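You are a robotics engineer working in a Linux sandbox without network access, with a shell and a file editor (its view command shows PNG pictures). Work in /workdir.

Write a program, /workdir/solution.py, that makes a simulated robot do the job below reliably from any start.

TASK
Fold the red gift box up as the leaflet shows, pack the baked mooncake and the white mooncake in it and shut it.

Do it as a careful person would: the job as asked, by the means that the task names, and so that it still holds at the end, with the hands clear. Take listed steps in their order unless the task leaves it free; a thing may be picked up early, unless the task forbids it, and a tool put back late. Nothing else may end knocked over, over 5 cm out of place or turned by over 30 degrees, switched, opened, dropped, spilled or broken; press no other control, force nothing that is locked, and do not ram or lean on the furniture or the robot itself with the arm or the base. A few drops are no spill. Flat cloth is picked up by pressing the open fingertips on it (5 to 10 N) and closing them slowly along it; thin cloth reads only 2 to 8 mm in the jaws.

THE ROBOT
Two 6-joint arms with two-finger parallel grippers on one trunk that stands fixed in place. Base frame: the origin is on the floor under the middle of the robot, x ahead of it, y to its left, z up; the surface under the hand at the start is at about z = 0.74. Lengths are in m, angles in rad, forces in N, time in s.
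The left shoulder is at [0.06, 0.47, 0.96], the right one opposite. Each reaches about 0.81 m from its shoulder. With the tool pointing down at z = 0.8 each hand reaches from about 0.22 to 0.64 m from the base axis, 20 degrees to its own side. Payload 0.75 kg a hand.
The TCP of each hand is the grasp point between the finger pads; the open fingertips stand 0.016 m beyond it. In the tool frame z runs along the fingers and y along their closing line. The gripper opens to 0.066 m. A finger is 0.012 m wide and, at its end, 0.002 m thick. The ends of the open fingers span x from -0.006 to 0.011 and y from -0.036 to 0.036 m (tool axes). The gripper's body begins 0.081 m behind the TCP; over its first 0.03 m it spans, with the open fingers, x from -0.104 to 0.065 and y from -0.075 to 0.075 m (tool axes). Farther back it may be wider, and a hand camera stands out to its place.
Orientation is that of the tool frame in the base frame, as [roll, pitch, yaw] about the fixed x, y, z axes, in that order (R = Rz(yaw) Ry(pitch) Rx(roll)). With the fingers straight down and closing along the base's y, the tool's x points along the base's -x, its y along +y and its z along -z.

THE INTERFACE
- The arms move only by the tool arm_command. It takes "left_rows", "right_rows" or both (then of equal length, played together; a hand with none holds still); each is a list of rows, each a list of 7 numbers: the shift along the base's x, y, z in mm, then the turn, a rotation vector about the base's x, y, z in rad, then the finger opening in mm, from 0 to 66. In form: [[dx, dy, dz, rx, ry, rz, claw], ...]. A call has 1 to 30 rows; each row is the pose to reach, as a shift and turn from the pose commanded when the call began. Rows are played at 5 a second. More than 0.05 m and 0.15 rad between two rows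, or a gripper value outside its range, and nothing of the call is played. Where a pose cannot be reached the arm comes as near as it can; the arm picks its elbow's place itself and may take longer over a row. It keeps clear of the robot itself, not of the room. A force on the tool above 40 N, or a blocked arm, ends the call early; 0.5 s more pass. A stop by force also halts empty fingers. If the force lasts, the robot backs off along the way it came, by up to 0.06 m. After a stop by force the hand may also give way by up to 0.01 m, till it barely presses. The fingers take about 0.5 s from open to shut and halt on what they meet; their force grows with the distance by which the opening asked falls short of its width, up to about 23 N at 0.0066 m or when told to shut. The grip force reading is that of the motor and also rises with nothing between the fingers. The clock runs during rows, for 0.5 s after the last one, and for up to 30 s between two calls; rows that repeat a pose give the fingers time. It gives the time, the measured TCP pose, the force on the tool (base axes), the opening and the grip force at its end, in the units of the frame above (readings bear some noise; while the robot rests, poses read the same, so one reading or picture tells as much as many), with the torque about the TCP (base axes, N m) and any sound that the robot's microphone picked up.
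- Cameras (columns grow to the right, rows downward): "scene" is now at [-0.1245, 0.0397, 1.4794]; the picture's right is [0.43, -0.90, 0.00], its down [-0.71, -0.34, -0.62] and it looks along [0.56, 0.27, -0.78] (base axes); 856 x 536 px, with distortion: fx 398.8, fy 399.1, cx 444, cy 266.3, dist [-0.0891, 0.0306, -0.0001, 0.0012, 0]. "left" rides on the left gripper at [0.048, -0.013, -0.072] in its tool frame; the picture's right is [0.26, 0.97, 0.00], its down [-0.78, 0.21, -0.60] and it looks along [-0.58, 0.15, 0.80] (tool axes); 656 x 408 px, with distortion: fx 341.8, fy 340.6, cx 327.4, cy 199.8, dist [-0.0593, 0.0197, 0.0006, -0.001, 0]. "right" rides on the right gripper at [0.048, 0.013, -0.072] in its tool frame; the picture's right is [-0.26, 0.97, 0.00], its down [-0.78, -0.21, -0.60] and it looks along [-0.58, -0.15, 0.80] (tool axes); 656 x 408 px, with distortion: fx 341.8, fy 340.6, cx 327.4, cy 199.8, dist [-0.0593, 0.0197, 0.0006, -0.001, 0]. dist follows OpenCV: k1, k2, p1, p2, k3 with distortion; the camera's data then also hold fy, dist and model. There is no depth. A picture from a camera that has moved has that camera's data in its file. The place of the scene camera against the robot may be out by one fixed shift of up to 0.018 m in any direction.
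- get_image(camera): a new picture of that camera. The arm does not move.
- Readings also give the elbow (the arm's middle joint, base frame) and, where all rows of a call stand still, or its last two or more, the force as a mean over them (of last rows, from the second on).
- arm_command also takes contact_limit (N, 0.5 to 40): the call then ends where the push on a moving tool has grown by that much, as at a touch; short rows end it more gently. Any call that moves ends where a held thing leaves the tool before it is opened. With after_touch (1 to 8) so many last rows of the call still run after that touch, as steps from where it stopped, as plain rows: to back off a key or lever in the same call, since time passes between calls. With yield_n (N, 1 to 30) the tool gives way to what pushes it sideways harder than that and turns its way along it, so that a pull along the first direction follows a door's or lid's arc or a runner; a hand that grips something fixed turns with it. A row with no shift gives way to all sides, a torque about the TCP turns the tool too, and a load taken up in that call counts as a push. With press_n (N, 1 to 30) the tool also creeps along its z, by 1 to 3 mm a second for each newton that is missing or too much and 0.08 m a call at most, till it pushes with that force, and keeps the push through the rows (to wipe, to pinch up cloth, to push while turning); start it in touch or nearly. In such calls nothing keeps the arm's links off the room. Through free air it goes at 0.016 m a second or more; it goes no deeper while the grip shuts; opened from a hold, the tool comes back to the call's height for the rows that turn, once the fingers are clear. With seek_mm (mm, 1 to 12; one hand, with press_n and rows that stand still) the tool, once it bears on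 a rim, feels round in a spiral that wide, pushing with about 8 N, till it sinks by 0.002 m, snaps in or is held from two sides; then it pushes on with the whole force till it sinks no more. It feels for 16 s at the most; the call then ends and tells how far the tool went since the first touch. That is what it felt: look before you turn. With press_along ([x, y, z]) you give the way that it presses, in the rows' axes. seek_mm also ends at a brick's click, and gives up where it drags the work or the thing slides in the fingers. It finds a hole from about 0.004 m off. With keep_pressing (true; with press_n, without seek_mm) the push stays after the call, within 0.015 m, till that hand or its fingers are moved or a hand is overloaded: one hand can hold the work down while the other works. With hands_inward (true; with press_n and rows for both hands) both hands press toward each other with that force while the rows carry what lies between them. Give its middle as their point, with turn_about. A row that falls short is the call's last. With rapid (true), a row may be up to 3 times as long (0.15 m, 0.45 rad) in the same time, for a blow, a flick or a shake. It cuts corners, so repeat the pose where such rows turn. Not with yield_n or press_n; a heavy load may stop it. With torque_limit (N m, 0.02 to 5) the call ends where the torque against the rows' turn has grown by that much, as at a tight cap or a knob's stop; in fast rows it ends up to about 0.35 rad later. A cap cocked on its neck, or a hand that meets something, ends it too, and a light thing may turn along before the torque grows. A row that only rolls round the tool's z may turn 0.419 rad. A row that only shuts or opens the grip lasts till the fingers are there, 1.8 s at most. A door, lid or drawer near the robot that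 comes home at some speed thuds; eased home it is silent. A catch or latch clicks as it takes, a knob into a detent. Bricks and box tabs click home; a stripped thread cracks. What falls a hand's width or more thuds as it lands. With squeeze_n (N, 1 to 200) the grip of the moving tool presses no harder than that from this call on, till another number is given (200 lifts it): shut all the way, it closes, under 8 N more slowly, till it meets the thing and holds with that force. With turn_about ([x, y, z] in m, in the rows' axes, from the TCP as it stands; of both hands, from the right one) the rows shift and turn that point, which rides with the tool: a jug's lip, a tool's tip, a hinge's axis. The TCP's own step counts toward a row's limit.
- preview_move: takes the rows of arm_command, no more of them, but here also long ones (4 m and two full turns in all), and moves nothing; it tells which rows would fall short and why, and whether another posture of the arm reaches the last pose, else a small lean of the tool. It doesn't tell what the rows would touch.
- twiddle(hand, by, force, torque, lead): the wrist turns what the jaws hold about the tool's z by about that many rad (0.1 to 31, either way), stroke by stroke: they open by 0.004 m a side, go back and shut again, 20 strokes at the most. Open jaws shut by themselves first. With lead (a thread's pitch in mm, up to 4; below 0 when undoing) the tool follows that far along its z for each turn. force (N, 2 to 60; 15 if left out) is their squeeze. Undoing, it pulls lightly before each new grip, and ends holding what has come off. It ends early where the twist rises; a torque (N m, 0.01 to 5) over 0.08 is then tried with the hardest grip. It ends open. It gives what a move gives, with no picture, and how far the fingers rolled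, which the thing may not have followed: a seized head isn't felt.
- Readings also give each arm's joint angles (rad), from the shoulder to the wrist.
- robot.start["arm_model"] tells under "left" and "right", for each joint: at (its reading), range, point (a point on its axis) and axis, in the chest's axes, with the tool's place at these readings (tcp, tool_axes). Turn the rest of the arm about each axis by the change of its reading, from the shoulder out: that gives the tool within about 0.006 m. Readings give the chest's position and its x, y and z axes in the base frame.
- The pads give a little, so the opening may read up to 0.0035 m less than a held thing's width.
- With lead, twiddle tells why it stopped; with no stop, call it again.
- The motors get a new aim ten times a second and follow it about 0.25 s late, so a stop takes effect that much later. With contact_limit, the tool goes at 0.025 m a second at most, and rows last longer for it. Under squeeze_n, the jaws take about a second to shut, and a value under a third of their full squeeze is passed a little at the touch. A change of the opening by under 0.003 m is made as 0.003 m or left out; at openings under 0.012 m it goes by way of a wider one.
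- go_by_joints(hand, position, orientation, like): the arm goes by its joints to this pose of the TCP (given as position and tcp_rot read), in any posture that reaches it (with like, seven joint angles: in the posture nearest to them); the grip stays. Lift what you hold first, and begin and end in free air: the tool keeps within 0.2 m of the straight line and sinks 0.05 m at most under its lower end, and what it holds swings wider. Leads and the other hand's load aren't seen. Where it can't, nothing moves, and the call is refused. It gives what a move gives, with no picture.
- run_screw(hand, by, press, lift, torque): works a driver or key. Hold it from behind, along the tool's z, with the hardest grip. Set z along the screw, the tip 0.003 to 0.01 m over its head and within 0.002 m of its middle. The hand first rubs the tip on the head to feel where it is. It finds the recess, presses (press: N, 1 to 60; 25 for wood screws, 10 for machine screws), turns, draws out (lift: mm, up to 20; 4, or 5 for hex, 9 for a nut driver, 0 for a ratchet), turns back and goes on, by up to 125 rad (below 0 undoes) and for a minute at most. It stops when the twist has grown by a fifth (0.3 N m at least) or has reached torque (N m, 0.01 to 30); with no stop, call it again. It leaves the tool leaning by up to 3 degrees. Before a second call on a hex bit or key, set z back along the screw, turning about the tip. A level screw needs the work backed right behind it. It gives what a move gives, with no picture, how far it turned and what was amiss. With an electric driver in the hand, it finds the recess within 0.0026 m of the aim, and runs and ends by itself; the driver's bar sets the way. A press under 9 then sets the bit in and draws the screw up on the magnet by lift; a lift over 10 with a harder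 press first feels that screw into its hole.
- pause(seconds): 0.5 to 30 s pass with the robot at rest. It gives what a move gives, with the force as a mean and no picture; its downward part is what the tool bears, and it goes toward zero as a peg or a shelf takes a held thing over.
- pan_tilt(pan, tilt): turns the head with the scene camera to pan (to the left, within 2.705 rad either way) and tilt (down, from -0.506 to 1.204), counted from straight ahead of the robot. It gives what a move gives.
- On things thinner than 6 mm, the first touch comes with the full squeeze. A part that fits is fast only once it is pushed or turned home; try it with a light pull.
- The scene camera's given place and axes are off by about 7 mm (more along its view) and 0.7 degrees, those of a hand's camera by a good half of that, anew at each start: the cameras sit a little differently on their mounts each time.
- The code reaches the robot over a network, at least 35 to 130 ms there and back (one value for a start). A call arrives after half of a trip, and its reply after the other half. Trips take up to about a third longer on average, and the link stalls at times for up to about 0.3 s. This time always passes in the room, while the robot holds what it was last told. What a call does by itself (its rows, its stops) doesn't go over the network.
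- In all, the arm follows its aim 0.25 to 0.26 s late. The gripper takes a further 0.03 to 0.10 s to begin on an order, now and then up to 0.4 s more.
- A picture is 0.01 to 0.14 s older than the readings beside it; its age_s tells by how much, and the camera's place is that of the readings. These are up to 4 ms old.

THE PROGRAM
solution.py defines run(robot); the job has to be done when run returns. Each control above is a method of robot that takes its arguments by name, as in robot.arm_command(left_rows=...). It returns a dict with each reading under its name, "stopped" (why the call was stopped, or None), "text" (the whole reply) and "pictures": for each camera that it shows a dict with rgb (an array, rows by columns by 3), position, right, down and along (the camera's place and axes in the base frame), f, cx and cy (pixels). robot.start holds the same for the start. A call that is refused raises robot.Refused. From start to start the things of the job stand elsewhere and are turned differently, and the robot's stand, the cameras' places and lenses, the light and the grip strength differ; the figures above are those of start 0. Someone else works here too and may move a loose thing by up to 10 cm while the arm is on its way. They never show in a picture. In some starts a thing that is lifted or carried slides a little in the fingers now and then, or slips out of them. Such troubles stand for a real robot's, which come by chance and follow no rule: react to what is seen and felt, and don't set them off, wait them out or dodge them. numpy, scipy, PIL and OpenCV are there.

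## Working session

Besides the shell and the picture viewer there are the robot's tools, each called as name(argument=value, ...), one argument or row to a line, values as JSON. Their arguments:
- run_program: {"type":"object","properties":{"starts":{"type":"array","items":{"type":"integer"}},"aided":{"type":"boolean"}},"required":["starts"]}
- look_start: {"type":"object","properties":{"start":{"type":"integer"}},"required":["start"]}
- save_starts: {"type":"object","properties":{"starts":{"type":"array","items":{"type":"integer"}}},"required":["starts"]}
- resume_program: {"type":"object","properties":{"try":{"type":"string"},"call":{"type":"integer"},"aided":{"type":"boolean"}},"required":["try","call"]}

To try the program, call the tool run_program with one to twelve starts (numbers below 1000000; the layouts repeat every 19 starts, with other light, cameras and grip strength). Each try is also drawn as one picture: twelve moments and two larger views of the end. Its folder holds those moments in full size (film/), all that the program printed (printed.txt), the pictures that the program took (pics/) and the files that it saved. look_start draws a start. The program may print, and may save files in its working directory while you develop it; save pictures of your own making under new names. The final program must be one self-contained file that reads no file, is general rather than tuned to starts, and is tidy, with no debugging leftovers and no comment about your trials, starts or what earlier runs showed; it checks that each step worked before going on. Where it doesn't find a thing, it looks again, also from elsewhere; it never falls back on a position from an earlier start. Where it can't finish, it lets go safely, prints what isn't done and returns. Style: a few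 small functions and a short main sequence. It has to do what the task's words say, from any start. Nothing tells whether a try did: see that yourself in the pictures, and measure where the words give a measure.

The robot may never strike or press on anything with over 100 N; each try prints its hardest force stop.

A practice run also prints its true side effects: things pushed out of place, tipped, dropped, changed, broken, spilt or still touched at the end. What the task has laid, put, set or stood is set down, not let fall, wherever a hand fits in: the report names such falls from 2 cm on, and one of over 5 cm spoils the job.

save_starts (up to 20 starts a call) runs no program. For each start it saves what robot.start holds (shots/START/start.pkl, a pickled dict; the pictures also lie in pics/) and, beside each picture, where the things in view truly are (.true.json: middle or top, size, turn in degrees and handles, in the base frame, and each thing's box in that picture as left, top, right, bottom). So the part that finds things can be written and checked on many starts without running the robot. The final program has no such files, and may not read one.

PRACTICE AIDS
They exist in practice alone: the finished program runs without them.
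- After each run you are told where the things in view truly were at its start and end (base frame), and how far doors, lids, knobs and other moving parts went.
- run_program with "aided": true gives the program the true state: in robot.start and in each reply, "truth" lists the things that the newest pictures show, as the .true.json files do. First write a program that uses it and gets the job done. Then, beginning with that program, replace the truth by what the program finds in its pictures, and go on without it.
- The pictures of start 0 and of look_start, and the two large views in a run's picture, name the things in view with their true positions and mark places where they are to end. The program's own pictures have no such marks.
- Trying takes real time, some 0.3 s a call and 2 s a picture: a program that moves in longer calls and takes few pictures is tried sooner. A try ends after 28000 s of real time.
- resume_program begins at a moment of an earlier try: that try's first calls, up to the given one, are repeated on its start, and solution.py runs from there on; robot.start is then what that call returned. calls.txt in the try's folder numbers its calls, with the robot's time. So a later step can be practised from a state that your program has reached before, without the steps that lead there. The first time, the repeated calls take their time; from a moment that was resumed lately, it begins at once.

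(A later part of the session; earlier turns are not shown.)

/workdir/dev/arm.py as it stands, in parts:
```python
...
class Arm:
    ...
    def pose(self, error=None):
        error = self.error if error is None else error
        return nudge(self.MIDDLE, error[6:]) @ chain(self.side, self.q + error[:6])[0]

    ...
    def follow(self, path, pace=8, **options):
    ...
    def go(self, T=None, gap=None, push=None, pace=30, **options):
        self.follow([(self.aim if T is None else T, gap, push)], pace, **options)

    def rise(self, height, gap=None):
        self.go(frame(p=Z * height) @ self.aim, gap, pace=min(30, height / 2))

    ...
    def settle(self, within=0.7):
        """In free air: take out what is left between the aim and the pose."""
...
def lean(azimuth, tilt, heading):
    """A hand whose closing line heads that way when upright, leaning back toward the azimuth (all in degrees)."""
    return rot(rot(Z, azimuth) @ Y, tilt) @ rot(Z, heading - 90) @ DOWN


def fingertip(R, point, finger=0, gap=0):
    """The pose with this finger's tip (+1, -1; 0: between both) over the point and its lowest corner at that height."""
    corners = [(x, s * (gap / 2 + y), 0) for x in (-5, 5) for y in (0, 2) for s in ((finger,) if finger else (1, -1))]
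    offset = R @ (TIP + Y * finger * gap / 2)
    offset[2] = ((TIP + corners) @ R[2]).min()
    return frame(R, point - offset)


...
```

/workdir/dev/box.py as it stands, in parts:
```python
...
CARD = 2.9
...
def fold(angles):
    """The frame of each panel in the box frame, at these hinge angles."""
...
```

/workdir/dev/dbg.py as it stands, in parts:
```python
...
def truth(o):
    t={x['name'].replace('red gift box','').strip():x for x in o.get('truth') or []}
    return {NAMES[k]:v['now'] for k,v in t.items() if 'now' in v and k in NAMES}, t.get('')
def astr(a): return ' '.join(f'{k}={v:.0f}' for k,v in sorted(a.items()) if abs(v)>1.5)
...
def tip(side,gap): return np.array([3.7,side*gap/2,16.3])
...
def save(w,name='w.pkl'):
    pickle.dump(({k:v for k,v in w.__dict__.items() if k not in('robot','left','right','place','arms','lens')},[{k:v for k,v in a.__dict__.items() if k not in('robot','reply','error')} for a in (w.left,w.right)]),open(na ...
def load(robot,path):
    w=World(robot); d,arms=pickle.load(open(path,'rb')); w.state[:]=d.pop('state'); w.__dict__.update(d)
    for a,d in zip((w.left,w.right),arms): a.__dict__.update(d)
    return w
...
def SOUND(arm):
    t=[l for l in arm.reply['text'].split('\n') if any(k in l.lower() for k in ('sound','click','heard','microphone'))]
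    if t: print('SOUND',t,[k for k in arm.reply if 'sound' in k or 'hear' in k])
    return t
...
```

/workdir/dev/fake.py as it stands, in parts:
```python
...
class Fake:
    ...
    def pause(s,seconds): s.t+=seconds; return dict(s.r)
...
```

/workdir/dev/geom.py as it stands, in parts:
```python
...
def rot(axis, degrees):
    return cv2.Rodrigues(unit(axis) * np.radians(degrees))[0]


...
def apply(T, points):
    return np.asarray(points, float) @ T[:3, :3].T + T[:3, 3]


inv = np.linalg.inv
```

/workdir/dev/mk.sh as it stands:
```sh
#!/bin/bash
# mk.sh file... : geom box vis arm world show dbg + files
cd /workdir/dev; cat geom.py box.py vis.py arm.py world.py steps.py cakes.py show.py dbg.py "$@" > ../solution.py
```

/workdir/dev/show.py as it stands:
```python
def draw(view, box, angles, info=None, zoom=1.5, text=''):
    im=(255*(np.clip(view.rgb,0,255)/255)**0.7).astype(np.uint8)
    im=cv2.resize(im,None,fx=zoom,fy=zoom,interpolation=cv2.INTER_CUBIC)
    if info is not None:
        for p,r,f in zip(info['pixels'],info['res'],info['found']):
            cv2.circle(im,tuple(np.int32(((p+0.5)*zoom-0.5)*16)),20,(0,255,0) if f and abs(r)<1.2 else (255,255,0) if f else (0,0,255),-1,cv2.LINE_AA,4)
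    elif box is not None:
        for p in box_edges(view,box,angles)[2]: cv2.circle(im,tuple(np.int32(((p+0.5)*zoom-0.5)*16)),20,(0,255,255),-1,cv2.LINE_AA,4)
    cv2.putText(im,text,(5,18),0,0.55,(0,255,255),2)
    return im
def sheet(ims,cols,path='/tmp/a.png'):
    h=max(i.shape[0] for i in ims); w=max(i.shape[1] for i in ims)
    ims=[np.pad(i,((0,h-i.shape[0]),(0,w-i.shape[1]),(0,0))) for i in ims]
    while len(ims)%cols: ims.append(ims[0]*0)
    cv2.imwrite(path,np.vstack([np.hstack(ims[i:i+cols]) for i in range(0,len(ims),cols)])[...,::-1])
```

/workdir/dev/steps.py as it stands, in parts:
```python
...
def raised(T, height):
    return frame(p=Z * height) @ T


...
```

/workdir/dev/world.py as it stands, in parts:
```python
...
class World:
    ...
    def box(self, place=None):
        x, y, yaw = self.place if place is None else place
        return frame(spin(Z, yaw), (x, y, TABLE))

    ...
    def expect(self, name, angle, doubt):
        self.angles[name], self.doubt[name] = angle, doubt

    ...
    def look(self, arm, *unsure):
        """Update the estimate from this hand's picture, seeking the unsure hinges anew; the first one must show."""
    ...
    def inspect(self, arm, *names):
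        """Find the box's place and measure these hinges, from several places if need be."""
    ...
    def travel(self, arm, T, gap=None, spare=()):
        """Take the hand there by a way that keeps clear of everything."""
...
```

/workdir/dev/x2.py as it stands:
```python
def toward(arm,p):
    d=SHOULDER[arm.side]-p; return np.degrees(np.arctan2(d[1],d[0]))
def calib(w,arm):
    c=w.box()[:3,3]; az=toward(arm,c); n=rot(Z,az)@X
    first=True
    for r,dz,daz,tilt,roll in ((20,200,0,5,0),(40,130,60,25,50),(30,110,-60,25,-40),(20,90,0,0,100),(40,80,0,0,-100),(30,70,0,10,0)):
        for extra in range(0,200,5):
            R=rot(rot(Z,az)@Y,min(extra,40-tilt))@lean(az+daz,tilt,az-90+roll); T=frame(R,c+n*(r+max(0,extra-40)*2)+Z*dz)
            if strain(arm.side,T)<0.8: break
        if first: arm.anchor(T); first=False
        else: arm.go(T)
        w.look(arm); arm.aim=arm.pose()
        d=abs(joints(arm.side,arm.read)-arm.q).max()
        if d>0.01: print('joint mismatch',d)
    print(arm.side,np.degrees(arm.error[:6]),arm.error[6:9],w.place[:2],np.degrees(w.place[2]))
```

```bash
cd /workdir; cat runs/063_start16/printed.txt; cat runs/064_start16/printed.txt; cat runs/062_start16/printed.txt; ls runs/063_start16 runs/062_start16 runs/064_start16 runs/063_start16/film; cat shots/16/pics/*scene*.true.json | head -c 6000
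```

```text
0 r tip [  0.9 -34.   24.4] err [0.8 5.1 6. ] gap 19 F [1.9 5.  0.8] | bear+=93 bear-=90 fear+=90 fear-=90 front=89 inner=66 side+=91 side-=91 top=95 box [406.  53. 742.] 4 t0
down r tip [ -2.  -22.6   2.7] err [-1.9 -0.5 -3.1] gap 31 F [ -6.9 -11.7   7.4] | bear+=93 bear-=90 fear+=90 fear-=90 front=89 inner=58 side+=91 side-=91 top=96 box [406.  53. 741.] 4 t0
level r tip [ -1.6 -22.2   4.4] err [-1.5  0.  -2.4] gap 31 F [ 1.9  4.2 -2.3] | bear+=93 bear-=90 fear+=90 fear-=90 front=89 inner=60 side+=91 side-=91 top=95 box [406.  53. 742.] 4 t1
sq 10 r tip [ -0.4 -26.7   3.2] err [-0.3 -1.7 -4. ] gap 26 F [ 7.  10.4 -0.2] | bear+=93 bear-=90 fear+=90 fear-=90 front=89 inner=65 side+=91 side-=91 top=95 box [407.  54. 742.] 4 t0
sq 13 r tip [ -0.7 -29.6   4.3] err [-0.7 -1.  -3. ] gap 23 F [1.1 2.4 0.3] | bear+=93 bear-=90 fear+=90 fear-=90 front=89 inner=75 side+=91 side-=91 top=88 box [407.  54. 742.] 4 t1
sq 16 r tip [ -0.4 -33.8   4.6] err [-0.3 -1.6 -2.8] gap 19 F [ 7.2 10.7 -0.1] | bear+=93 bear-=90 fear+=90 fear-=90 front=89 inner=89 side+=91 side-=91 top=79 box [407.  54. 742.] 4 t1
sq 19 r tip [ -0.  -38.3   4.4] err [ 0.  -1.5 -2.9] gap 14 F [0.6 2.6 1.1] | bear+=93 bear-=90 fear+=90 fear-=90 front=89 inner=102 side+=91 side-=91 top=71 box [407.  54. 742.] 4 t1
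sq 23 r tip [  0.9 -43.4   3.7] err [ 1.  -1.4 -3.6] gap 8 F [ 7.1 11.1 -1.2] | bear+=93 bear-=90 fear+=90 fear-=90 front=90 inner=109 side+=91 side-=91 top=71 box [408.  54. 741.] 4 t0
dn r tip [  1.4 -43.1   3.8] err [ 1.3  1.5 -2. ] gap 8 F [ 7.7 11.5 -0.2] | bear+=93 bear-=90 fear+=90 fear-=90 front=90 inner=109 side+=91 side-=91 top=71 box [408.  54. 741.] 4 t0
open r tip [  2.1 -21.9  10.6] err [2.1 0.9 1.8] gap 30 F [ -6.6 -10.1   1.9] | bear+=93 bear-=90 fear+=90 fear-=90 front=90 inner=108 side+=91 side-=91 top=70 box [408.  54. 741.] 4 t0
free r tip [-0.1 -5.4 64.3] err [ 0.1 -0.4 -4.5] gap 66 F [-0.1 -0.4 -3.5] | bear+=93 bear-=90 fear+=90 fear-=90 front=90 inner=108 side+=91 side-=91 top=70 box [408.  54. 741.] 4 t0
s: [0.581, 0.726, 0.0, 1.747, 1.169, 0.66, 1.171]
left_elbow: [0.2639, 0.336, 1.145]
right_position: [0.4087, 0.0094, 0.8209]
right_tcp_rot: [-3.105, 0.155, -3.047]
right_wrist_force: [-1.0, -0.1, -3.8]
right_ft_torque: [0.03, -0.06, -0.02]
right_finger_gap: 0.066
right_gripper_force: 0.0
right_joint angles: [0.99, 0.993, 0.0, 0.764, -0.148, 1.318, 0.93]
right_elbow: [0.2161, -0.2331, 1.0739]
right joints allow a turn about the tool's z of: [2.094, -3.84]
chest position: [-0.0, 0.0002, 0.9601]
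chest axes: [[1.0, 0.0, 0.0002], [0.0, 1.0, 0.0], [-0.0002, 0.0, 1.0]]
head pan, tilt: [0.031, 0.995]
look 1 r n 195 share 0.76 step [2.3 2.4 1.7] [-0.1  0.2 -0.2] bear+=94 bear-=91 fear+=90 fear-=90 front=90 inner=109 side+=89 side-=90 top=69
F 0 r tip [  0.8 -43.1  61.8] err [0.7 2.3 4.9] gap 0 F [1.1 0.7 2.7] | bear+=93 bear-=90 front=90 inner=108 side+=91 side-=91 top=70 box [408.  54. 741.] 4 t0
F 5 r tip [ -1.2 -44.9  56.4] err [-1.2  0.6 -0.4] gap 0 F [0.9 1.  2.5] | bear+=93 bear-=90 front=90 inner=108 side+=91 side-=91 top=70 box [408.  54. 741.] 4 t0
F 10 r tip [ -1.4 -45.1  55.4] err [-1.3  0.5 -1.4] gap 0 F [1.9 1.1 7.9] | bear+=93 bear-=90 front=90 inner=108 side+=91 side-=91 top=70 box [408.  54. 741.] 4 t0
F 15 r tip [ -0.8 -45.   55.5] err [-0.7  0.6 -1.3] gap 0 F [-1.7 -2.4  8.5] | bear+=93 bear-=90 front=90 inner=108 side+=91 side-=91 top=70 box [408.  54. 741.] 4 t0
F 22 r tip [ -1.2 -45.   55.4] err [-1.1  0.6 -1.4] gap 0 F [-1.  -2.4 12.3] | bear+=93 bear-=90 front=90 inner=108 side+=91 side-=91 top=70 box [408.  54. 741.] 4 t0
F 30 r tip [ -0.8 -45.1  55.4] err [-0.7  0.4 -1.4] gap 0 F [ 1.6  1.9 18.8] | bear+=93 bear-=90 front=90 inner=108 side+=91 side-=91 top=70 box [408.  54. 741.] 4 t0
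free r tip [ 33.3 -45.1 111.1] err [ 0.6  1.  -0.3] gap 66 F [ 0.1 -0.2 -3.5] | bear+=93 bear-=90 front=90 inner=108 side+=91 side-=91 top=70 box [407.  54. 741.] 4 t0
look 2 r n 38 share 0.17 step [-0.1  0.1  0. ] [-0.  0. -0.] bear+=94 bear-=91 fear+=90 fear-=90 front=91 inner=90 side+=89 side-=90 top=90
look 3 r n 111 share 0.15 step [-0.1  0.9  0.6] [-0.1  0.1 -0.1] bear+=94 bear-=92 fear+=90 fear-=90 front=94 inner=90 side+=93 side-=91 top=89
look 4 r n 178 share 0.37 step [-10.1   5.8  -2.6] [ 0.6  0.3 -1.3] bear+=94 bear-=90 fear+=90 fear-=90 front=92 inner=95 side+=89 side-=93 top=94
look 5 r n 111 share 0.20 step [ 3.9 -5.7 -5.5] [ 0.1  2.1 -2.4] bear+=94 bear-=92 fear+=90 fear-=90 front=92 inner=90 side+=86 side-=92 top=90
look 6 r n 261 share 0.49 step [-13.1   1.1  -9.7] [ 0.8  1.2 -1.2] bear+=94 bear-=90 fear+=90 fear-=90 front=91 inner=90 side+=86 side-=88 top=90
Traceback (most recent call last):
  File "solution.py", line 1209, in run
    a.rise(60,66); w.inspect(b); print(astr(w.angles))
                   ~~~~~~~~~^^^
  File "solution.py", line 666, in inspect
    raise Trouble(f"cannot make out the box's {' and '.join(names) or 'place'}")
<run_path>.Trouble: cannot make out the box's place
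  plan roll the front wall over | r cost 0.71 tilt 31 az -106 cam 178 | l cost 0.65 tilt 40 az 82 cam -98
  0 r tip [   0.5 -135.4   59.2] err [ 0.6 -0.5 -2. ] gap 45 F [-1.7 -1.5 -3.3] | bear+=93 bear-=90 fear+=93 fear-=92 front=33 side+=90 side-=84 top=11 box [406.  54. 741.] 4 t0
  2 r tip [   0.9 -115.1   81.1] err [ 0.9 -1.2 -1.6] gap 45 F [-0.5 -1.6 -4.2] | bear+=93 bear-=90 fear+=93 fear-=92 front=46 inner=2 side+=90 side-=84 top=12 box [406.  54. 741.] 4 t0
  4 r tip [  1.1 -89.   96.4] err [ 1.1 -1.3 -0.2] gap 45 F [-5.1 -5.7  0. ] | bear+=93 bear-=90 fear+=93 fear-=92 front=60 inner=3 side+=90 side-=84 top=15 box [406.  54. 742.] 4 t0
  6 r tip [  1.  -59.2 102.5] err [ 0.8 -0.2  0.4] gap 45 F [-4.1 -7.4  2.5] | bear+=93 bear-=90 fear+=93 fear-=92 front=76 inner=4 side+=90 side-=84 top=17 box [406.  54. 742.] 4 t0
  8 r tip [  0.9 -38.2 101.4] err [0.9 0.1 1.1] gap 45 F [-5.2 -7.4  0.7] | bear+=93 bear-=90 fear+=93 fear-=92 front=88 inner=4 side+=90 side-=84 top=17 box [406.  54. 741.] 4 t0
  10 r tip [  0.9 -21.6  93.3] err [0.9 0.8 1.6] gap 45 F [-4.6 -8.8  3.2] | bear+=93 bear-=90 fear+=93 fear-=92 front=91 inner=11 side+=90 side-=84 top=27 box [406.  54. 741.] 4 t0
  12 r tip [ 1.8 -9.6 80.6] err [1.9 1.2 2.6] gap 53 F [-4.8 -7.2  3.7] | bear+=93 bear-=90 fear+=94 fear-=94 front=91 inner=13 side+=89 side-=84 top=45 box [406.  54. 741.] 4 t0
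  14 r tip [ 0.9 -4.6 63.4] err [0.8 1.1 2.1] gap 56 F [-4.2 -6.4  3.7] | bear+=93 bear-=90 fear+=94 fear-=96 front=90 inner=13 side+=89 side-=86 top=67 box [406.  54. 741.] 4 t0
  16 r tip [ 0.9 -6.1 44.9] err [0.8 0.2 0.6] gap 51 F [-5.4 -7.9  4.2] | bear+=93 bear-=90 fear+=93 fear-=92 front=87 inner=12 side+=90 side-=90 top=94 box [406.  54. 741.] 4 t0
  18 r tip [  1.7 -10.1  36.4] err [1.6 1.3 5. ] gap 43 F [-5.2 -8.4  5.7] | bear+=93 bear-=90 fear+=92 fear-=92 front=88 inner=24 side+=91 side-=91 top=94 box [406.  54. 741.] 4 t0
  20 r tip [  2.  -18.9  28.8] err [1.8 2.  7.7] gap 34 F [ -7.4 -10.8   5.4] | bear+=93 bear-=90 fear+=90 fear-=90 front=88 inner=37 side+=91 side-=91 top=98 box [406.  54. 741.] 4 t0
  22 r tip [  2.  -25.4  26.1] err [1.8 5.4 8.1] gap 27 F [5.  9.9 0.1] | bear+=93 bear-=90 fear+=90 fear-=90 front=88 inner=48 side+=91 side-=91 top=98 box [406.  54. 741.] 4 t0
  24 r tip [  1.6 -32.2  24.2] err [1.4 6.2 5.8] gap 20 F [ 6.6 12.6  0.1] | bear+=93 bear-=90 fear+=90 fear-=90 front=89 inner=61 side+=91 side-=91 top=98 box [406.  54. 741.] 4 t0
  sq 8 r tip [  1.6 -32.9  24.2] err [1.4 5.6 5.7] gap 20 F [ 8.2 13.5  0.7] | bear+=93 bear-=90 fear+=90 fear-=90 front=89 inner=62 side+=91 side-=91 top=97 box [406.  54. 741.] 4 t0
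  sq 12 r tip [  1.1 -33.4  24.3] err [1.  5.2 5.8] gap 20 F [3.1 7.2 0.4] | bear+=93 bear-=90 fear+=90 fear-=90 front=89 inner=62 side+=91 side-=91 top=97 box [406.  53. 741.] 4 t0
  sq 16 r tip [  1.  -34.   24.3] err [0.9 4.9 5.9] gap 19 F [3.2 5.6 0.1] | bear+=93 bear-=90 fear+=90 fear-=90 front=89 inner=63 side+=91 side-=91 top=96 box [406.  53. 742.] 4 t0
  sq 23 r tip [  0.9 -34.   24.4] err [0.8 5.1 6. ] gap 19 F [ 2.3  5.1 -0.4] | bear+=93 bear-=90 fear+=90 fear-=90 front=89 inner=65 side+=91 side-=91 top=95 box [406.  53. 742.] 4 t0
  free r tip [  0.3 -16.6  74.9] err [ 0.4 -0.6 -3.3] gap 66 F [-0.7  0.  -2.1] | bear+=93 bear-=90 fear+=89 fear-=89 front=50 inner=36 side+=91 side-=91 top=56 box [406.  53. 741.] 4 t0
look 4 r n 83 share 0.43 step [-0.4  0.8  0.2] [-0.1 -0.1  0.1] bear+=93 bear-=91 fear+=90 fear-=90 front=89 inner=90 side+=89 side-=90 top=90
look 5 r n 217 share 0.56 step [0.9 0.7 0.5] [-0.  -0.   0.1] bear+=92 bear-=90 fear+=90 fear-=90 front=91 inner=91 side+=90 side-=89 top=91
look 6 r n 228 share 0.39 step [-1.6  1.   1. ] [ 0.  -0.5  0.5] bear+=94 bear-=91 fear+=89 fear-=90 front=100 inner=90 side+=90 side-=92 top=90
look 7 r n 258 share 0.38 step [-0.3 -3.  -1.3] [ 0.2 -0.1  0.3] bear+=91 bear-=89 fear+=90 fear-=90 front=90 inner=90 side+=92 side-=91 top=90
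look 8 r n 268 share 0.63 step [-0.4  1.8  1.6] [ 0.1  0.1 -0.1] bear+=92 bear-=90 fear+=90 fear-=90 front=91 inner=90 side+=92 side-=90 top=90
Traceback (most recent call last):
  File "solution.py", line 1200, in run
    lock_front(w)
    ~~~~~~~~~~^^^
  File "solution.py", line 1082, in lock_front
    world.inspect(arm)
    ~~~~~~~~~~~~~^^^^^
  File "solution.py", line 666, in inspect
    raise Trouble(f"cannot make out the box's {' and '.join(names) or 'place'}")
<run_path>.Trouble: cannot make out the box's place
runs/062_start16:
calls.txt
film
film.png
look001.jpg
look001.pkl
look004.jpg
look004.pkl
look005.jpg
look005.pkl
look006.jpg
look006.pkl
look007.jpg
look007.pkl
look008.jpg
look008.pkl
pic002.pkl
pic003.pkl
pics
printed.txt
solution.py
w.pkl
w5.pkl

runs/063_start16:
calls.txt
film
film.png
printed.txt
solution.py
w.pkl

runs/063_start16/film:
00_761s.png
01_761s.png
02_761s.png
03_803s.png
04_803s.png
05_803s.png
06_803s.png
07_803s.png
08_803s.png
09_824s.png
10_824s.png
11_824s.png

runs/064_start16:
calls.txt
film
film.png
look001.jpg
look001.pkl
look002.jpg
look002.pkl
look003.jpg
look003.pkl
look004.jpg
look004.pkl
look005.jpg
look005.pkl
look006.jpg
look006.pkl
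pics
printed.txt
solution.py
{"time_s": 0.0, "things": [{"name": "red gift box", "centre": [0.441, 0.205, 0.741], "size": [0.163, 0.103, 0.003], "yaw": -12.0, "tilt": 0, "foot_top_z": [0.74, 0.743], "box": [341, 203, 401, 259]}, {"name": "baked mooncake", "centre": [0.414, -0.09, 0.755], "size": [0.055, 0.055, 0.031], "yaw": -27.0, "tilt": 0, "foot_top_z": [0.74, 0.771], "box": [478, 226, 500, 249]}, {"name": "red gift box inside", "top": [0.441, 0.207, 0.743], "size": [0.136, 0.066], "yaw": -12.0}, {"name": "white mooncake", "centre": [0.461, -0.22, 0.755], "size": [0.055, 0.055, 0.031], "yaw": -89.0, "tilt": 0, "foot_top_z": [0.74, 0.771], "box": [527, 214, 550, 236]}, {"name": "red gift box left front ear", "centre": [0.32, 0.152, 0.741], "handles": [[0.325, 0.128, 0.741]], "moves": "turns", "axis": [-0.98, 0.21, 0.0], "pivot": [0.326, 0.181, 0.741], "now": -0.0, "shut_open": [90.0, 0.0], "box": [373, 260, 403, 280]}, {"name": "red gift box left side", "centre": [0.336, 0.228, 0.741], "moves": "turns", "axis": [0.21, 0.98, 0.0], "pivot": [0.361, 0.223, 0.741], "now": -0.0, "shut_open": [90.0, 0.0], "box": [334, 251, 380, 277]}, {"name": "red gift box front wall", "centre": [0.425, 0.13, 0.741], "moves": "turns", "axis": [-0.98, 0.21, 0.0], "pivot": [0.43, 0.155, 0.741], "now": -0.0, "shut_open": [90.0, 0.0], "box": [381, 209, 420, 265]}, {"name": "red gift box wall top", "centre": [0.419, 0.102, 0.741], "moves": "turns", "axis": [-0.98, 0.21, 0.0], "pivot": [0.419, 0.105, 0.741], "now": -0.0, "shut_open": [90.0, 0.0], "box": [402, 214, 422, 264]}, {"name": "red gift box inner wall", "centre": [0.413, 0.074, 0.741], "handles": [[0.409, 0.057, 0.741]], "moves": "turns", "axis": [-0.98, 0.21, 0.0], "pivot": [0.418, 0.098, 0.741], "now": -0.0, "shut_open": [90.0, 0.0], "box":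 [404, 215, 440, 266]}, {"name": "red gift box left back ear", "centre": [0.353, 0.303, 0.741], "handles": [[0.367, 0.322, 0.741]], "moves": "turns", "axis": [0.98, -0.21, 0.0], "pivot": [0.346, 0.275, 0.741], "now": 0.0, "shut_open": [90.0, 0.0], "box": [314, 248, 342, 267]}, {"name": "red gift box back wall", "centre": [0.457, 0.281, 0.741], "moves": "turns", "axis": [0.98, -0.21, 0.0], "pivot": [0.452, 0.256, 0.741], "now": -0.0, "shut_open": [90.0, 0.0], "box": [323, 200, 364, 251]}, {"name": "red gift box left lid wing", "centre": [0.381, 0.373, 0.741], "handles": [[0.366, 0.39, 0.741]], "moves": "turns", "axis": [0.21, 0.98, 0.0], "pivot": [0.397, 0.368, 0.741], "now": 0.0, "shut_open": [90.0, 0.0], "box": [291, 239, 321, 256]}, {"name": "red gift box right front ear", "centre": [0.529, 0.107, 0.741], "handles": [[0.52, 0.086, 0.741]], "moves": "turns", "axis": [-0.98, 0.21, 0.0], "pivot": [0.536, 0.135, 0.741], "now": -0.0, "shut_open": [90.0, 0.0], "box": [400, 197, 425, 213]}, {"name": "red gift box right side", "centre": [0.546, 0.183, 0.741], "moves": "turns", "axis": [-0.21, -0.98, 0.0], "pivot": [0.521, 0.188, 0.741], "now": -0.0, "shut_open": [90.0, 0.0], "box": [366, 190, 406, 210]}, {"name": "red gift box lid", "centre": [0.473, 0.351, 0.741], "moves": "turns", "axis": [0.98, -0.21, 0.0], "pivot": [0.463, 0.306, 0.741], "now": -0.0, "shut_open": [90.0, 0.0], "box": [291, 195, 347, 246]}, {"name": "red gift box right back ear", "centre": [0.562, 0.258, 0.741], "handles": [[0.562, 0.28, 0.741]], "moves": "turns", "axis": [0.98, -0.21, 0.0], "pivot": [0.557, 0.23, 0.741], "now": 0.0, "shut_open": [90.0, 0.0], "box": [347, 188, 372, 203]}]}
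```

```bash
cd /workdir; python3 - <<'E'
import pickle,cv2,numpy as np
p=pickle.load(open('runs/064_start16/look001.pkl','rb'))[0]
im=p['rgb']; im=(255*(im/255.)**0.7).astype(np.uint8)
cv2.imwrite('/tmp/a.png',cv2.resize(im,None,fx=2,fy=2,interpolation=cv2.INTER_CUBIC)[...,::-1])
E
ls runs/064_start16/film runs/064_start16/pics; ls pics start0/pics; ls /tmp/*.png | head -30
```

```text
runs/064_start16/film:
00_807s.png
01_807s.png
02_807s.png
03_852s.png
04_852s.png
05_852s.png
06_852s.png
07_852s.png
08_852s.png
09_876s.png
10_876s.png
11_876s.png

runs/064_start16/pics:
619_right.json
619_right.png
633_right.json
633_right.png
637_right.json
637_right.png
640_right.json
640_right.png
642_right.json
642_right.png
644_right.json
644_right.png
pics:

start0/pics:
000_left.json
000_left.png
000_right.json
000_right.png
000_scene.json
000_scene.png
/tmp/a.png
/tmp/b.png
/tmp/layouts.png
/tmp/m0.png
/tmp/m1.png
/tmp/m2.png
/tmp/m3.png
```

View /tmp/a.png

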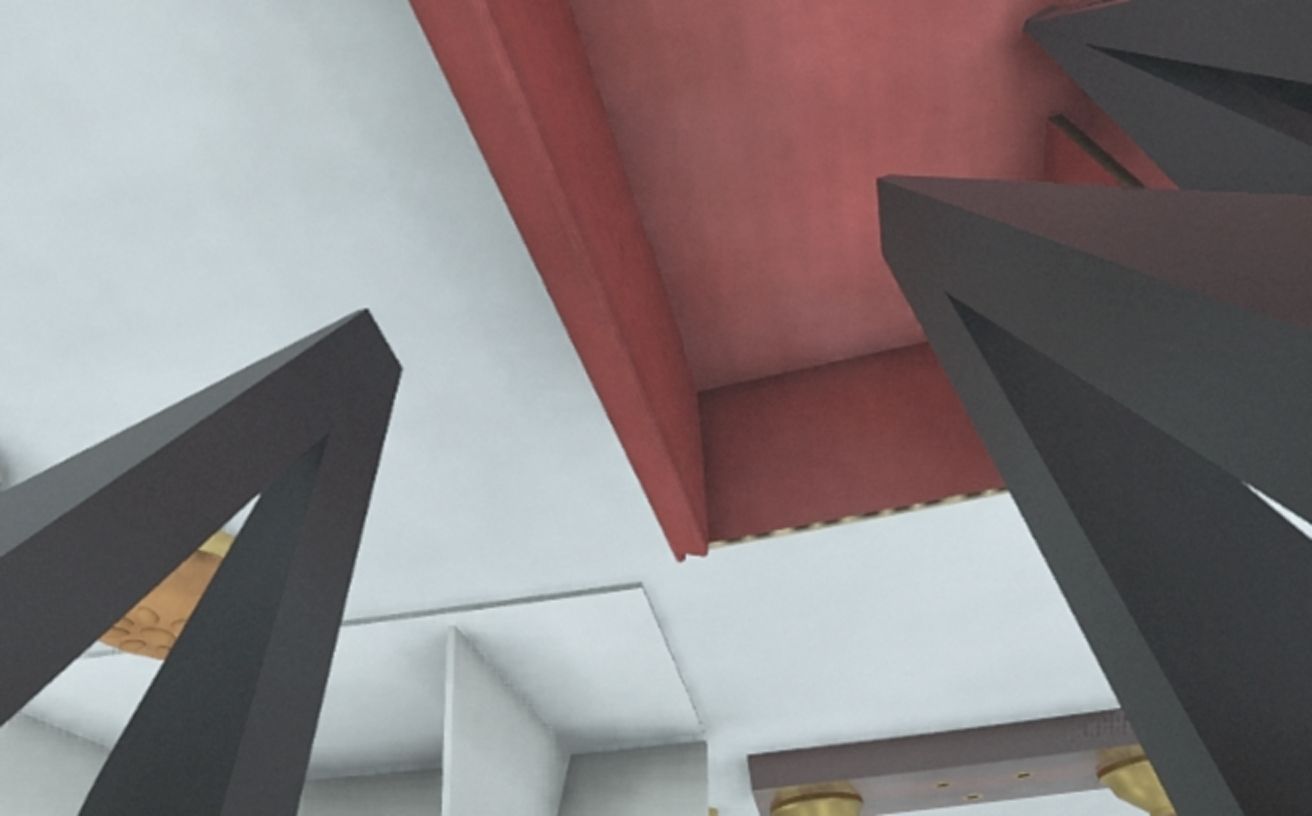

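```bash
cd /workdir/dev; cat >> dbg.py <<'E'
def fine(o,names=('front','top','inner','fear+','fear-','side+','side-')):
    a=truth(o)[0]; s=' '.join(f'{k}={a[k]:.1f}' for k in names if k in a)
    if all(k in a for k in ('front','top','inner')): s+=' tab %s'%apply(fold(a)['inner'],(45,-161.8,CARD/2))[1:].round(2).tolist()
    return s
E
cat > e37.py <<'E'
def run(robot):
    w=load(robot,'/workdir/runs/063_start16/w.pkl'); a=w.left; b=w.right
    for k,v in (('front',90),('top',70),('inner',108),('side+',90),('side-',90),('fear+',90),('fear-',90)): w.expect(k,v,2)
    w.look(b)
    p=apply(w.box(),(0,-45.5,55))
    R=lean(-110,20,4)
    w.travel(b,raised(fingertip(R,p),15),0); b.settle()
    try:
      for force in (0,10,30,38,46,52,58):
        b.go(fingertip(R,p),0,-force*Z,pace=5); print(force,b.reply['right_wrist_force'],fine(b.reply)); SOUND(b)
    except Trouble as e: print(e,fine(b.reply))
    b.rise(50); print(fine(b.reply))
    save(w)
E
./mk.sh x2.py e37.py
```

```text
(no output)
```

resume_program(
  try="063_start16",
  call=551,
  aided=true,
)

```text
start 16: the program ran to its end; ended at 841 s after 14 calls; force stops 0; side effects: gift box is still touched; picture: runs/065_start16/film.png
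truly, at the start (base frame, m): red gift box middle [0.441, 0.205, 0.741], turned -12.0 degrees; baked mooncake middle [0.414, -0.09, 0.755], turned -27.0 degrees; red gift box inside top [0.441, 0.207, 0.743], turned -12.0 degrees; white mooncake middle [0.461, -0.22, 0.755], turned -89.0 degrees; red gift box left front ear middle [0.32, 0.152, 0.741], turned to -0.0 degrees (shut 90.0, open 0.0); red gift box left side middle [0.336, 0.228, 0.741], turned to -0.0 degrees (shut 90.0, open 0.0); red gift box front wall middle [0.425, 0.13, 0.741], turned to -0.0 degrees (shut 90.0, open 0.0); red gift box wall top middle [0.419, 0.102, 0.741], turned to -0.0 degrees (shut 90.0, open 0.0); red gift box inner wall middle [0.413, 0.074, 0.741], turned to -0.0 degrees (shut 90.0, open 0.0); red gift box left back ear middle [0.353, 0.303, 0.741], turned to 0.0 degrees (shut 90.0, open 0.0); red gift box back wall middle [0.457, 0.281, 0.741], turned to -0.0 degrees (shut 90.0, open 0.0); red gift box left lid wing middle [0.381, 0.373, 0.741], turned to 0.0 degrees (shut 90.0, open 0.0); red gift box right front ear middle [0.529, 0.107, 0.741], turned to -0.0 degrees (shut 90.0, open 0.0); red gift box right side middle [0.546, 0.183, 0.741], turned to -0.0 degrees (shut 90.0, open 0.0); red gift box lid middle [0.473, 0.351, 0.741], turned to -0.0 degrees (shut 90.0, open 0.0); red gift box right back ear middle [0.562, 0.258, 0.741], turned to 0.0 degrees (shut 90.0, open 0.0)
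truly, at the end (base frame, m): red gift box middle [0.408, 0.054, 0.741], turned 4.0 degrees; baked mooncake middle [0.537, -0.177, 0.755], turned -27.0 degrees; red gift box inside top [0.408, 0.056, 0.743], turned 4.0 degrees; white mooncake middle [0.461, -0.22, 0.755], turned -89.0 degrees; red gift box back wall middle [0.402, 0.131, 0.742], turned to 0.3 degrees (shut 90.0, open 0.0); red gift box right back ear middle [0.457, 0.104, 0.766], turned to 92.6 degrees (shut 90.0, open 0.0); red gift box left back ear middle [0.352, 0.098, 0.766], turned to 89.6 degrees (shut 90.0, open 0.0); red gift box wall top middle [0.411, 0.005, 0.794], turned to 69.8 degrees (shut 90.0, open 0.0); red gift box inner wall middle [0.411, 0.01, 0.77], turned to 107.9 degrees (shut 90.0, open 0.0); red gift box right side middle [0.488, 0.06, 0.767], turned to 91.3 degrees (shut 90.0, open 0.0); red gift box front wall middle [0.411, 0.002, 0.767], turned to 89.7 degrees (shut 90.0, open 0.0); red gift box left side middle [0.327, 0.048, 0.767], turned to 91.0 degrees (shut 90.0, open 0.0); red gift box lid middle [0.397, 0.203, 0.742], turned to -0.1 degrees (shut 90.0, open 0.0); red gift box right lid wing middle [0.491, 0.212, 0.742], turned to 0.2 degrees (shut 90.0, open 0.0); red gift box left lid wing middle [0.303, 0.198, 0.742], turned to 0.1 degrees (shut 90.0, open 0.0); red gift box lid flap middle [0.392, 0.27, 0.742], turned to 0.0 degrees (shut 90.0, open 0.0)
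truly, parts that move: red gift box left front ear turns from 90 (shut) to 0 (open) degrees: -0 at the start, -0 to -0 on the way, -0 at the end; red gift box left side turns from 90 (shut) to 0 (open) degrees: -0 at the start, -0 to 91.1 on the way, 91 at the end; red gift box front wall turns from 90 (shut) to 0 (open) degrees: -0 at the start, -0 to 89.8 on the way, 89.7 at the end; red gift box wall top turns from 90 (shut) to 0 (open) degrees: -0 at the start, -0 to 70.2 on the way, 69.8 at the end; red gift box inner wall turns from 90 (shut) to 0 (open) degrees: -0 at the start, -0 to 108.5 on the way, 107.9 at the end; red gift box left back ear turns from 90 (shut) to 0 (open) degrees: 0 at the start, 0 to 89.6 on the way, 89.6 at the end; red gift box back wall turns from 90 (shut) to 0 (open) degrees: -0 at the start, -0 to 0.4 on the way, 0.3 at the end; red gift box left lid wing turns from 90 (shut) to 0 (open) degrees: 0 at the start, 0 to 0.1 on the way, 0.1 at the end
look 1 r n 200 share 0.77 step [2.3 2.4 1.7] [-0.1  0.3 -0.2] bear+=93 bear-=91 fear+=90 fear-=90 front=90 inner=109 side+=89 side-=90 top=69
0 [0.3, 0.4, 2.0] front=89.8 top=69.6 inner=108.3 side+=91.3 side-=91.1 tab [-43.32, 2.88]
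10 [2.0, 1.8, 5.5] front=89.8 top=69.7 inner=108.2 side+=91.3 side-=91.1 tab [-43.31, 2.87]
30 [1.7, 0.8, 18.1] front=89.7 top=69.9 inner=107.9 side+=91.3 side-=91.1 tab [-43.22, 2.87]
38 [-0.8, -2.3, 21.0] front=89.7 top=70.0 inner=107.8 side+=91.3 side-=91.0 tab [-43.21, 2.86]
46 [0.5, 0.1, 27.3] front=89.7 top=70.1 inner=107.7 side+=91.3 side-=91.0 tab [-43.21, 2.85]
52 [2.8, 2.5, 33.4] front=89.7 top=70.1 inner=107.7 side+=91.3 side-=91.0 tab [-43.21, 2.85]
58 [-2.0, -3.1, 35.0] front=89.7 top=70.2 inner=107.6 side+=91.3 side-=91.0 tab [-43.21, 2.84]
front=89.7 top=69.8 inner=107.9 side+=91.3 side-=91.0 tab [-43.13, 2.88]
```

```bash
cd /workdir/dev; cat > e38.py <<'E'
def run(robot):
    w=load(robot,'/workdir/runs/062_start16/w5.pkl'); a=w.left; b=w.right
    R=b.aim[:3,:3]; f=1 if R[1,1]>0 else -1
    def at(gap,z,dy=0,tilt=0): return fingertip(rot(w.box()[:3,0],tilt)@R,apply(w.box(),(0,-53+gap/2+dy,z)))
    def r(t):
        T=inv(w.box())@b.pose()
        print(t,apply(T,tip(f,b.opening)),'tilt %.1f gap %.1f grip %.1f'%(np.degrees(np.arctan2(T[1,2],-T[2,2])),b.opening,b.reply['right_gripper_force']),b.reply['right_wrist_force'],fine(b.reply,('front','top','inner','fear+','fear-'))); SOUND(b)
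    b.follow([(at(24,18),24,-5*Z),(at(31,5),31,-10*Z),(at(31,5),31,-10*Z)],5,squeeze_n=8); r('down')
    b.follow([(at(31,8),31,0*Z)],5); r('level')
    for force,gap in ((13,24),(16,18),(19,14),(200,10),(200,8),(200,8)):
        b.follow([(at(min(b.opening,gap+6),8),0,2*Z)]*5,squeeze_n=force); r('sq %d'%force)
    out=-w.box()[:3,1]
    for F in (3,6,10):
        b.follow([(at(8,8),0,out*F)]*3); r('out %d'%F)
    b.follow([(at(8,8),0)]*3); r('out 0')
    for t in (-3,-6,0,3,0):
        b.follow([(at(8,8,0,t),0)]*3); r('tilt %d'%t)
    b.go(at(30,8),30,squeeze_n=200); r('open')
    b.rise(60,66); r('free')
    save(w)
E
./mk.sh x2.py e38.py
```

```text
(no output)
```

resume_program(
  try="062_start16",
  call=541,
  aided=true,
)

```text
start 16: the program ran to its end; ended at 835 s after 19 calls; force stops 0; side effects: gift box is still touched; picture: runs/066_start16/film.png
truly, at the start (base frame, m): red gift box middle [0.441, 0.205, 0.741], turned -12.0 degrees; baked mooncake middle [0.414, -0.09, 0.755], turned -27.0 degrees; red gift box inside top [0.441, 0.207, 0.743], turned -12.0 degrees; white mooncake middle [0.461, -0.22, 0.755], turned -89.0 degrees; red gift box left front ear middle [0.32, 0.152, 0.741], turned to -0.0 degrees (shut 90.0, open 0.0); red gift box left side middle [0.336, 0.228, 0.741], turned to -0.0 degrees (shut 90.0, open 0.0); red gift box front wall middle [0.425, 0.13, 0.741], turned to -0.0 degrees (shut 90.0, open 0.0); red gift box wall top middle [0.419, 0.102, 0.741], turned to -0.0 degrees (shut 90.0, open 0.0); red gift box inner wall middle [0.413, 0.074, 0.741], turned to -0.0 degrees (shut 90.0, open 0.0); red gift box left back ear middle [0.353, 0.303, 0.741], turned to 0.0 degrees (shut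 90.0, open 0.0); red gift box back wall middle [0.457, 0.281, 0.741], turned to -0.0 degrees (shut 90.0, open 0.0); red gift box left lid wing middle [0.381, 0.373, 0.741], turned to 0.0 degrees (shut 90.0, open 0.0); red gift box right front ear middle [0.529, 0.107, 0.741], turned to -0.0 degrees (shut 90.0, open 0.0); red gift box right side middle [0.546, 0.183, 0.741], turned to -0.0 degrees (shut 90.0, open 0.0); red gift box lid middle [0.473, 0.351, 0.741], turned to -0.0 degrees (shut 90.0, open 0.0); red gift box right back ear middle [0.562, 0.258, 0.741], turned to 0.0 degrees (shut 90.0, open 0.0)
truly, at the end (base frame, m): red gift box middle [0.409, 0.055, 0.741], turned 4.0 degrees; baked mooncake middle [0.537, -0.177, 0.755], turned -27.0 degrees; red gift box inside top [0.409, 0.056, 0.743], turned 4.0 degrees; white mooncake middle [0.461, -0.22, 0.755], turned -89.0 degrees; red gift box back wall middle [0.404, 0.132, 0.742], turned to 0.4 degrees (shut 90.0, open 0.0); red gift box wall top middle [0.412, 0.006, 0.793], turned to 76.6 degrees (shut 90.0, open 0.0); red gift box right back ear middle [0.458, 0.105, 0.766], turned to 92.7 degrees (shut 90.0, open 0.0); red gift box inner wall middle [0.412, 0.01, 0.769], turned to 102.4 degrees (shut 90.0, open 0.0); red gift box left back ear middle [0.353, 0.099, 0.766], turned to 89.7 degrees (shut 90.0, open 0.0); red gift box front wall middle [0.413, 0.003, 0.767], turned to 89.6 degrees (shut 90.0, open 0.0); red gift box right side middle [0.49, 0.06, 0.767], turned to 91.3 degrees (shut 90.0, open 0.0); red gift box left side middle [0.328, 0.049, 0.767], turned to 91.1 degrees (shut 90.0, open 0.0); red gift box lid middle [0.398, 0.203, 0.742], turned to -0.0 degrees (shut 90.0,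 open 0.0); red gift box right lid wing middle [0.493, 0.213, 0.742], turned to 0.2 degrees (shut 90.0, open 0.0); red gift box left lid wing middle [0.304, 0.199, 0.742], turned to 0.1 degrees (shut 90.0, open 0.0); red gift box lid flap middle [0.394, 0.271, 0.742], turned to 0.0 degrees (shut 90.0, open 0.0)
truly, parts that move: red gift box left front ear turns from 90 (shut) to 0 (open) degrees: -0 at the start, -0 to -0 on the way, -0 at the end; red gift box left side turns from 90 (shut) to 0 (open) degrees: -0 at the start, -0 to 91.1 on the way, 91.1 at the end; red gift box front wall turns from 90 (shut) to 0 (open) degrees: -0 at the start, -0 to 90.3 on the way, 89.6 at the end; red gift box wall top turns from 90 (shut) to 0 (open) degrees: -0 at the start, -0 to 96.4 on the way, 76.6 at the end; red gift box inner wall turns from 90 (shut) to 0 (open) degrees: -0 at the start, -0 to 109.9 on the way, 102.4 at the end; red gift box left back ear turns from 90 (shut) to 0 (open) degrees: 0 at the start, 0 to 89.7 on the way, 89.7 at the end; red gift box back wall turns from 90 (shut) to 0 (open) degrees: -0 at the start, -0 to 4 on the way, 0.4 at the end; red gift box left lid wing turns from 90 (shut) to 0 (open) degrees: 0 at the start, 0 to 0.1 on the way, 0.1 at the end
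down [ -2.3 -23.6   2.8] tilt -0.3 gap 29.6 grip 0.3 [-7.8, -12.7, 8.2] front=88.7 top=96.4 inner=59.2 tab [-23.35, 5.0]
level [ -2.2 -22.4   4.9] tilt -0.4 gap 30.4 grip 2.4 [-2.9, -2.6, -3.8] front=88.7 top=95.5 inner=59.1 tab [-22.53, 5.5]
sq 13 [ -1.6 -27.6   3.9] tilt -0.7 gap 25.0 grip 11.0 [4.8, 7.4, 0.6] front=88.8 top=93.1 inner=67.8 tab [-27.77, 3.46]
sq 16 [ -1.2 -34.    5. ] tilt -0.4 gap 19.0 grip 12.8 [2.1, 4.7, 0.3] front=88.8 top=79.0 inner=88.9 tab [-34.02, 3.28]
sq 19 [ -0.5 -39.3   5.1] tilt -0.3 gap 12.7 grip 15.7 [5.4, 8.5, 0.3] front=89.5 top=70.2 inner=104.7 tab [-40.58, 3.06]
sq 200 [ -0.1 -43.7   3.4] tilt -0.2 gap 8.3 grip 28.6 [8.0, 14.3, 1.1] front=90.0 top=70.6 inner=109.6 tab [-45.37, 2.71]
sq 200 [  0.1 -43.3   3.8] tilt 0.2 gap 8.3 grip 28.9 [5.3, 10.0, 0.4] front=90.0 top=70.4 inner=109.7 tab [-45.29, 2.73]
sq 200 [ -0.5 -43.7   4.4] tilt 0.1 gap 8.3 grip 29.0 [4.5, 8.9, 0.9] front=90.0 top=70.3 inner=109.9 tab [-45.38, 2.74]
out 3 [ -0.4 -43.9   4.6] tilt 0.1 gap 8.3 grip 28.9 [4.3, 9.2, -0.1] front=90.0 top=70.2 inner=109.9 tab [-45.29, 2.75]
out 6 [ -1.  -44.5   3.8] tilt 0.0 gap 8.3 grip 29.3 [7.6, 15.1, -0.2] front=90.0 top=70.9 inner=109.2 tab [-45.27, 2.68]
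out 10 [ -1.2 -45.2   3.9] tilt -0.2 gap 8.3 grip 29.3 [5.9, 14.5, 0.3] front=89.9 top=71.2 inner=109.0 tab [-45.35, 2.65]
out 0 [ -1.9 -45.9   4. ] tilt -0.4 gap 8.3 grip 29.3 [1.2, 2.8, -0.2] front=89.9 top=71.1 inner=109.0 tab [-45.26, 2.66]
tilt -3 [ -1.3 -45.9   7.7] tilt -3.0 gap 8.3 grip 29.8 [-7.2, -11.8, 1.4] front=90.0 top=72.6 inner=107.6 tab [-45.29, 2.48]
tilt -6 [ -0.8 -45.9   9.8] tilt -6.2 gap 8.3 grip 29.5 [-7.4, -13.6, 2.0] front=90.3 top=74.5 inner=105.8 tab [-45.32, 2.24]
tilt 0 [ -0.2 -44.5   3.2] tilt -0.3 gap 8.3 grip 28.9 [8.4, 12.3, -4.5] front=89.8 top=74.3 inner=106.0 tab [-45.33, 2.31]
tilt 3 [ -0.1 -44.5   3.6] tilt 2.9 gap 8.6 grip 28.7 [7.7, 12.7, -5.2] front=89.9 top=73.1 inner=107.1 tab [-45.28, 2.44]
tilt 0 [ -2.3 -46.1   6.8] tilt -0.2 gap 8.3 grip 28.2 [-6.1, -9.3, -0.1] front=89.8 top=75.3 inner=105.0 tab [-45.3, 2.2]
open [  0.3 -21.7  10.4] tilt 0.1 gap 30.4 grip 0.2 [-6.4, -10.1, 2.2] front=89.6 top=76.5 inner=102.4 tab [-43.99, 2.1]
free [-1.  -4.8 65. ] tilt 0.1 gap 66.0 grip 0.1 [-0.3, -0.5, -3.5] front=89.6 top=76.6 inner=102.4 tab [-44.08, 2.09]
```

```bash
cd /workdir/dev; tail -3 ../runs/066_start16/calls.txt | cut -c1-150; cat > e37.py <<'E'
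def run(robot):
    w=load(robot,'/workdir/runs/066_start16/w.pkl'); a=w.left; b=w.right
    for k,v in (('front',90),('top',76),('inner',103),('side+',90),('side-',90),('fear+',90),('fear-',90)): w.expect(k,v,2)
    w.look(b); print(astr(w.angles))
    p=apply(w.box(),(0,-45.5,54.5))
    R=lean(-110,20,4)
    w.travel(b,raised(fingertip(R,p),15),0); b.settle()
    try:
      for force in (0,5,10,15,20,25,30,38,46):
        b.go(fingertip(R,p),0,-force*Z,pace=5); print(force,b.reply['right_wrist_force'],fine(b.reply)); SOUND(b)
    except Trouble as e: print(e,fine(b.reply))
    b.rise(50); print(fine(b.reply))
    a.rise(50); print(fine(a.reply))
    for k,v in (('top',90),('inner',90)): w.expect(k,v,2)
    b.go(gap=66); w.inspect(b); print(astr(w.angles),fine(b.reply))
    save(w); robot.pause(seconds=0.51)
E
./mk.sh x2.py e37.py
```

```text
558 832.5 s arm_command
559 833.8 s arm_command
560 835.0 s arm_command
```

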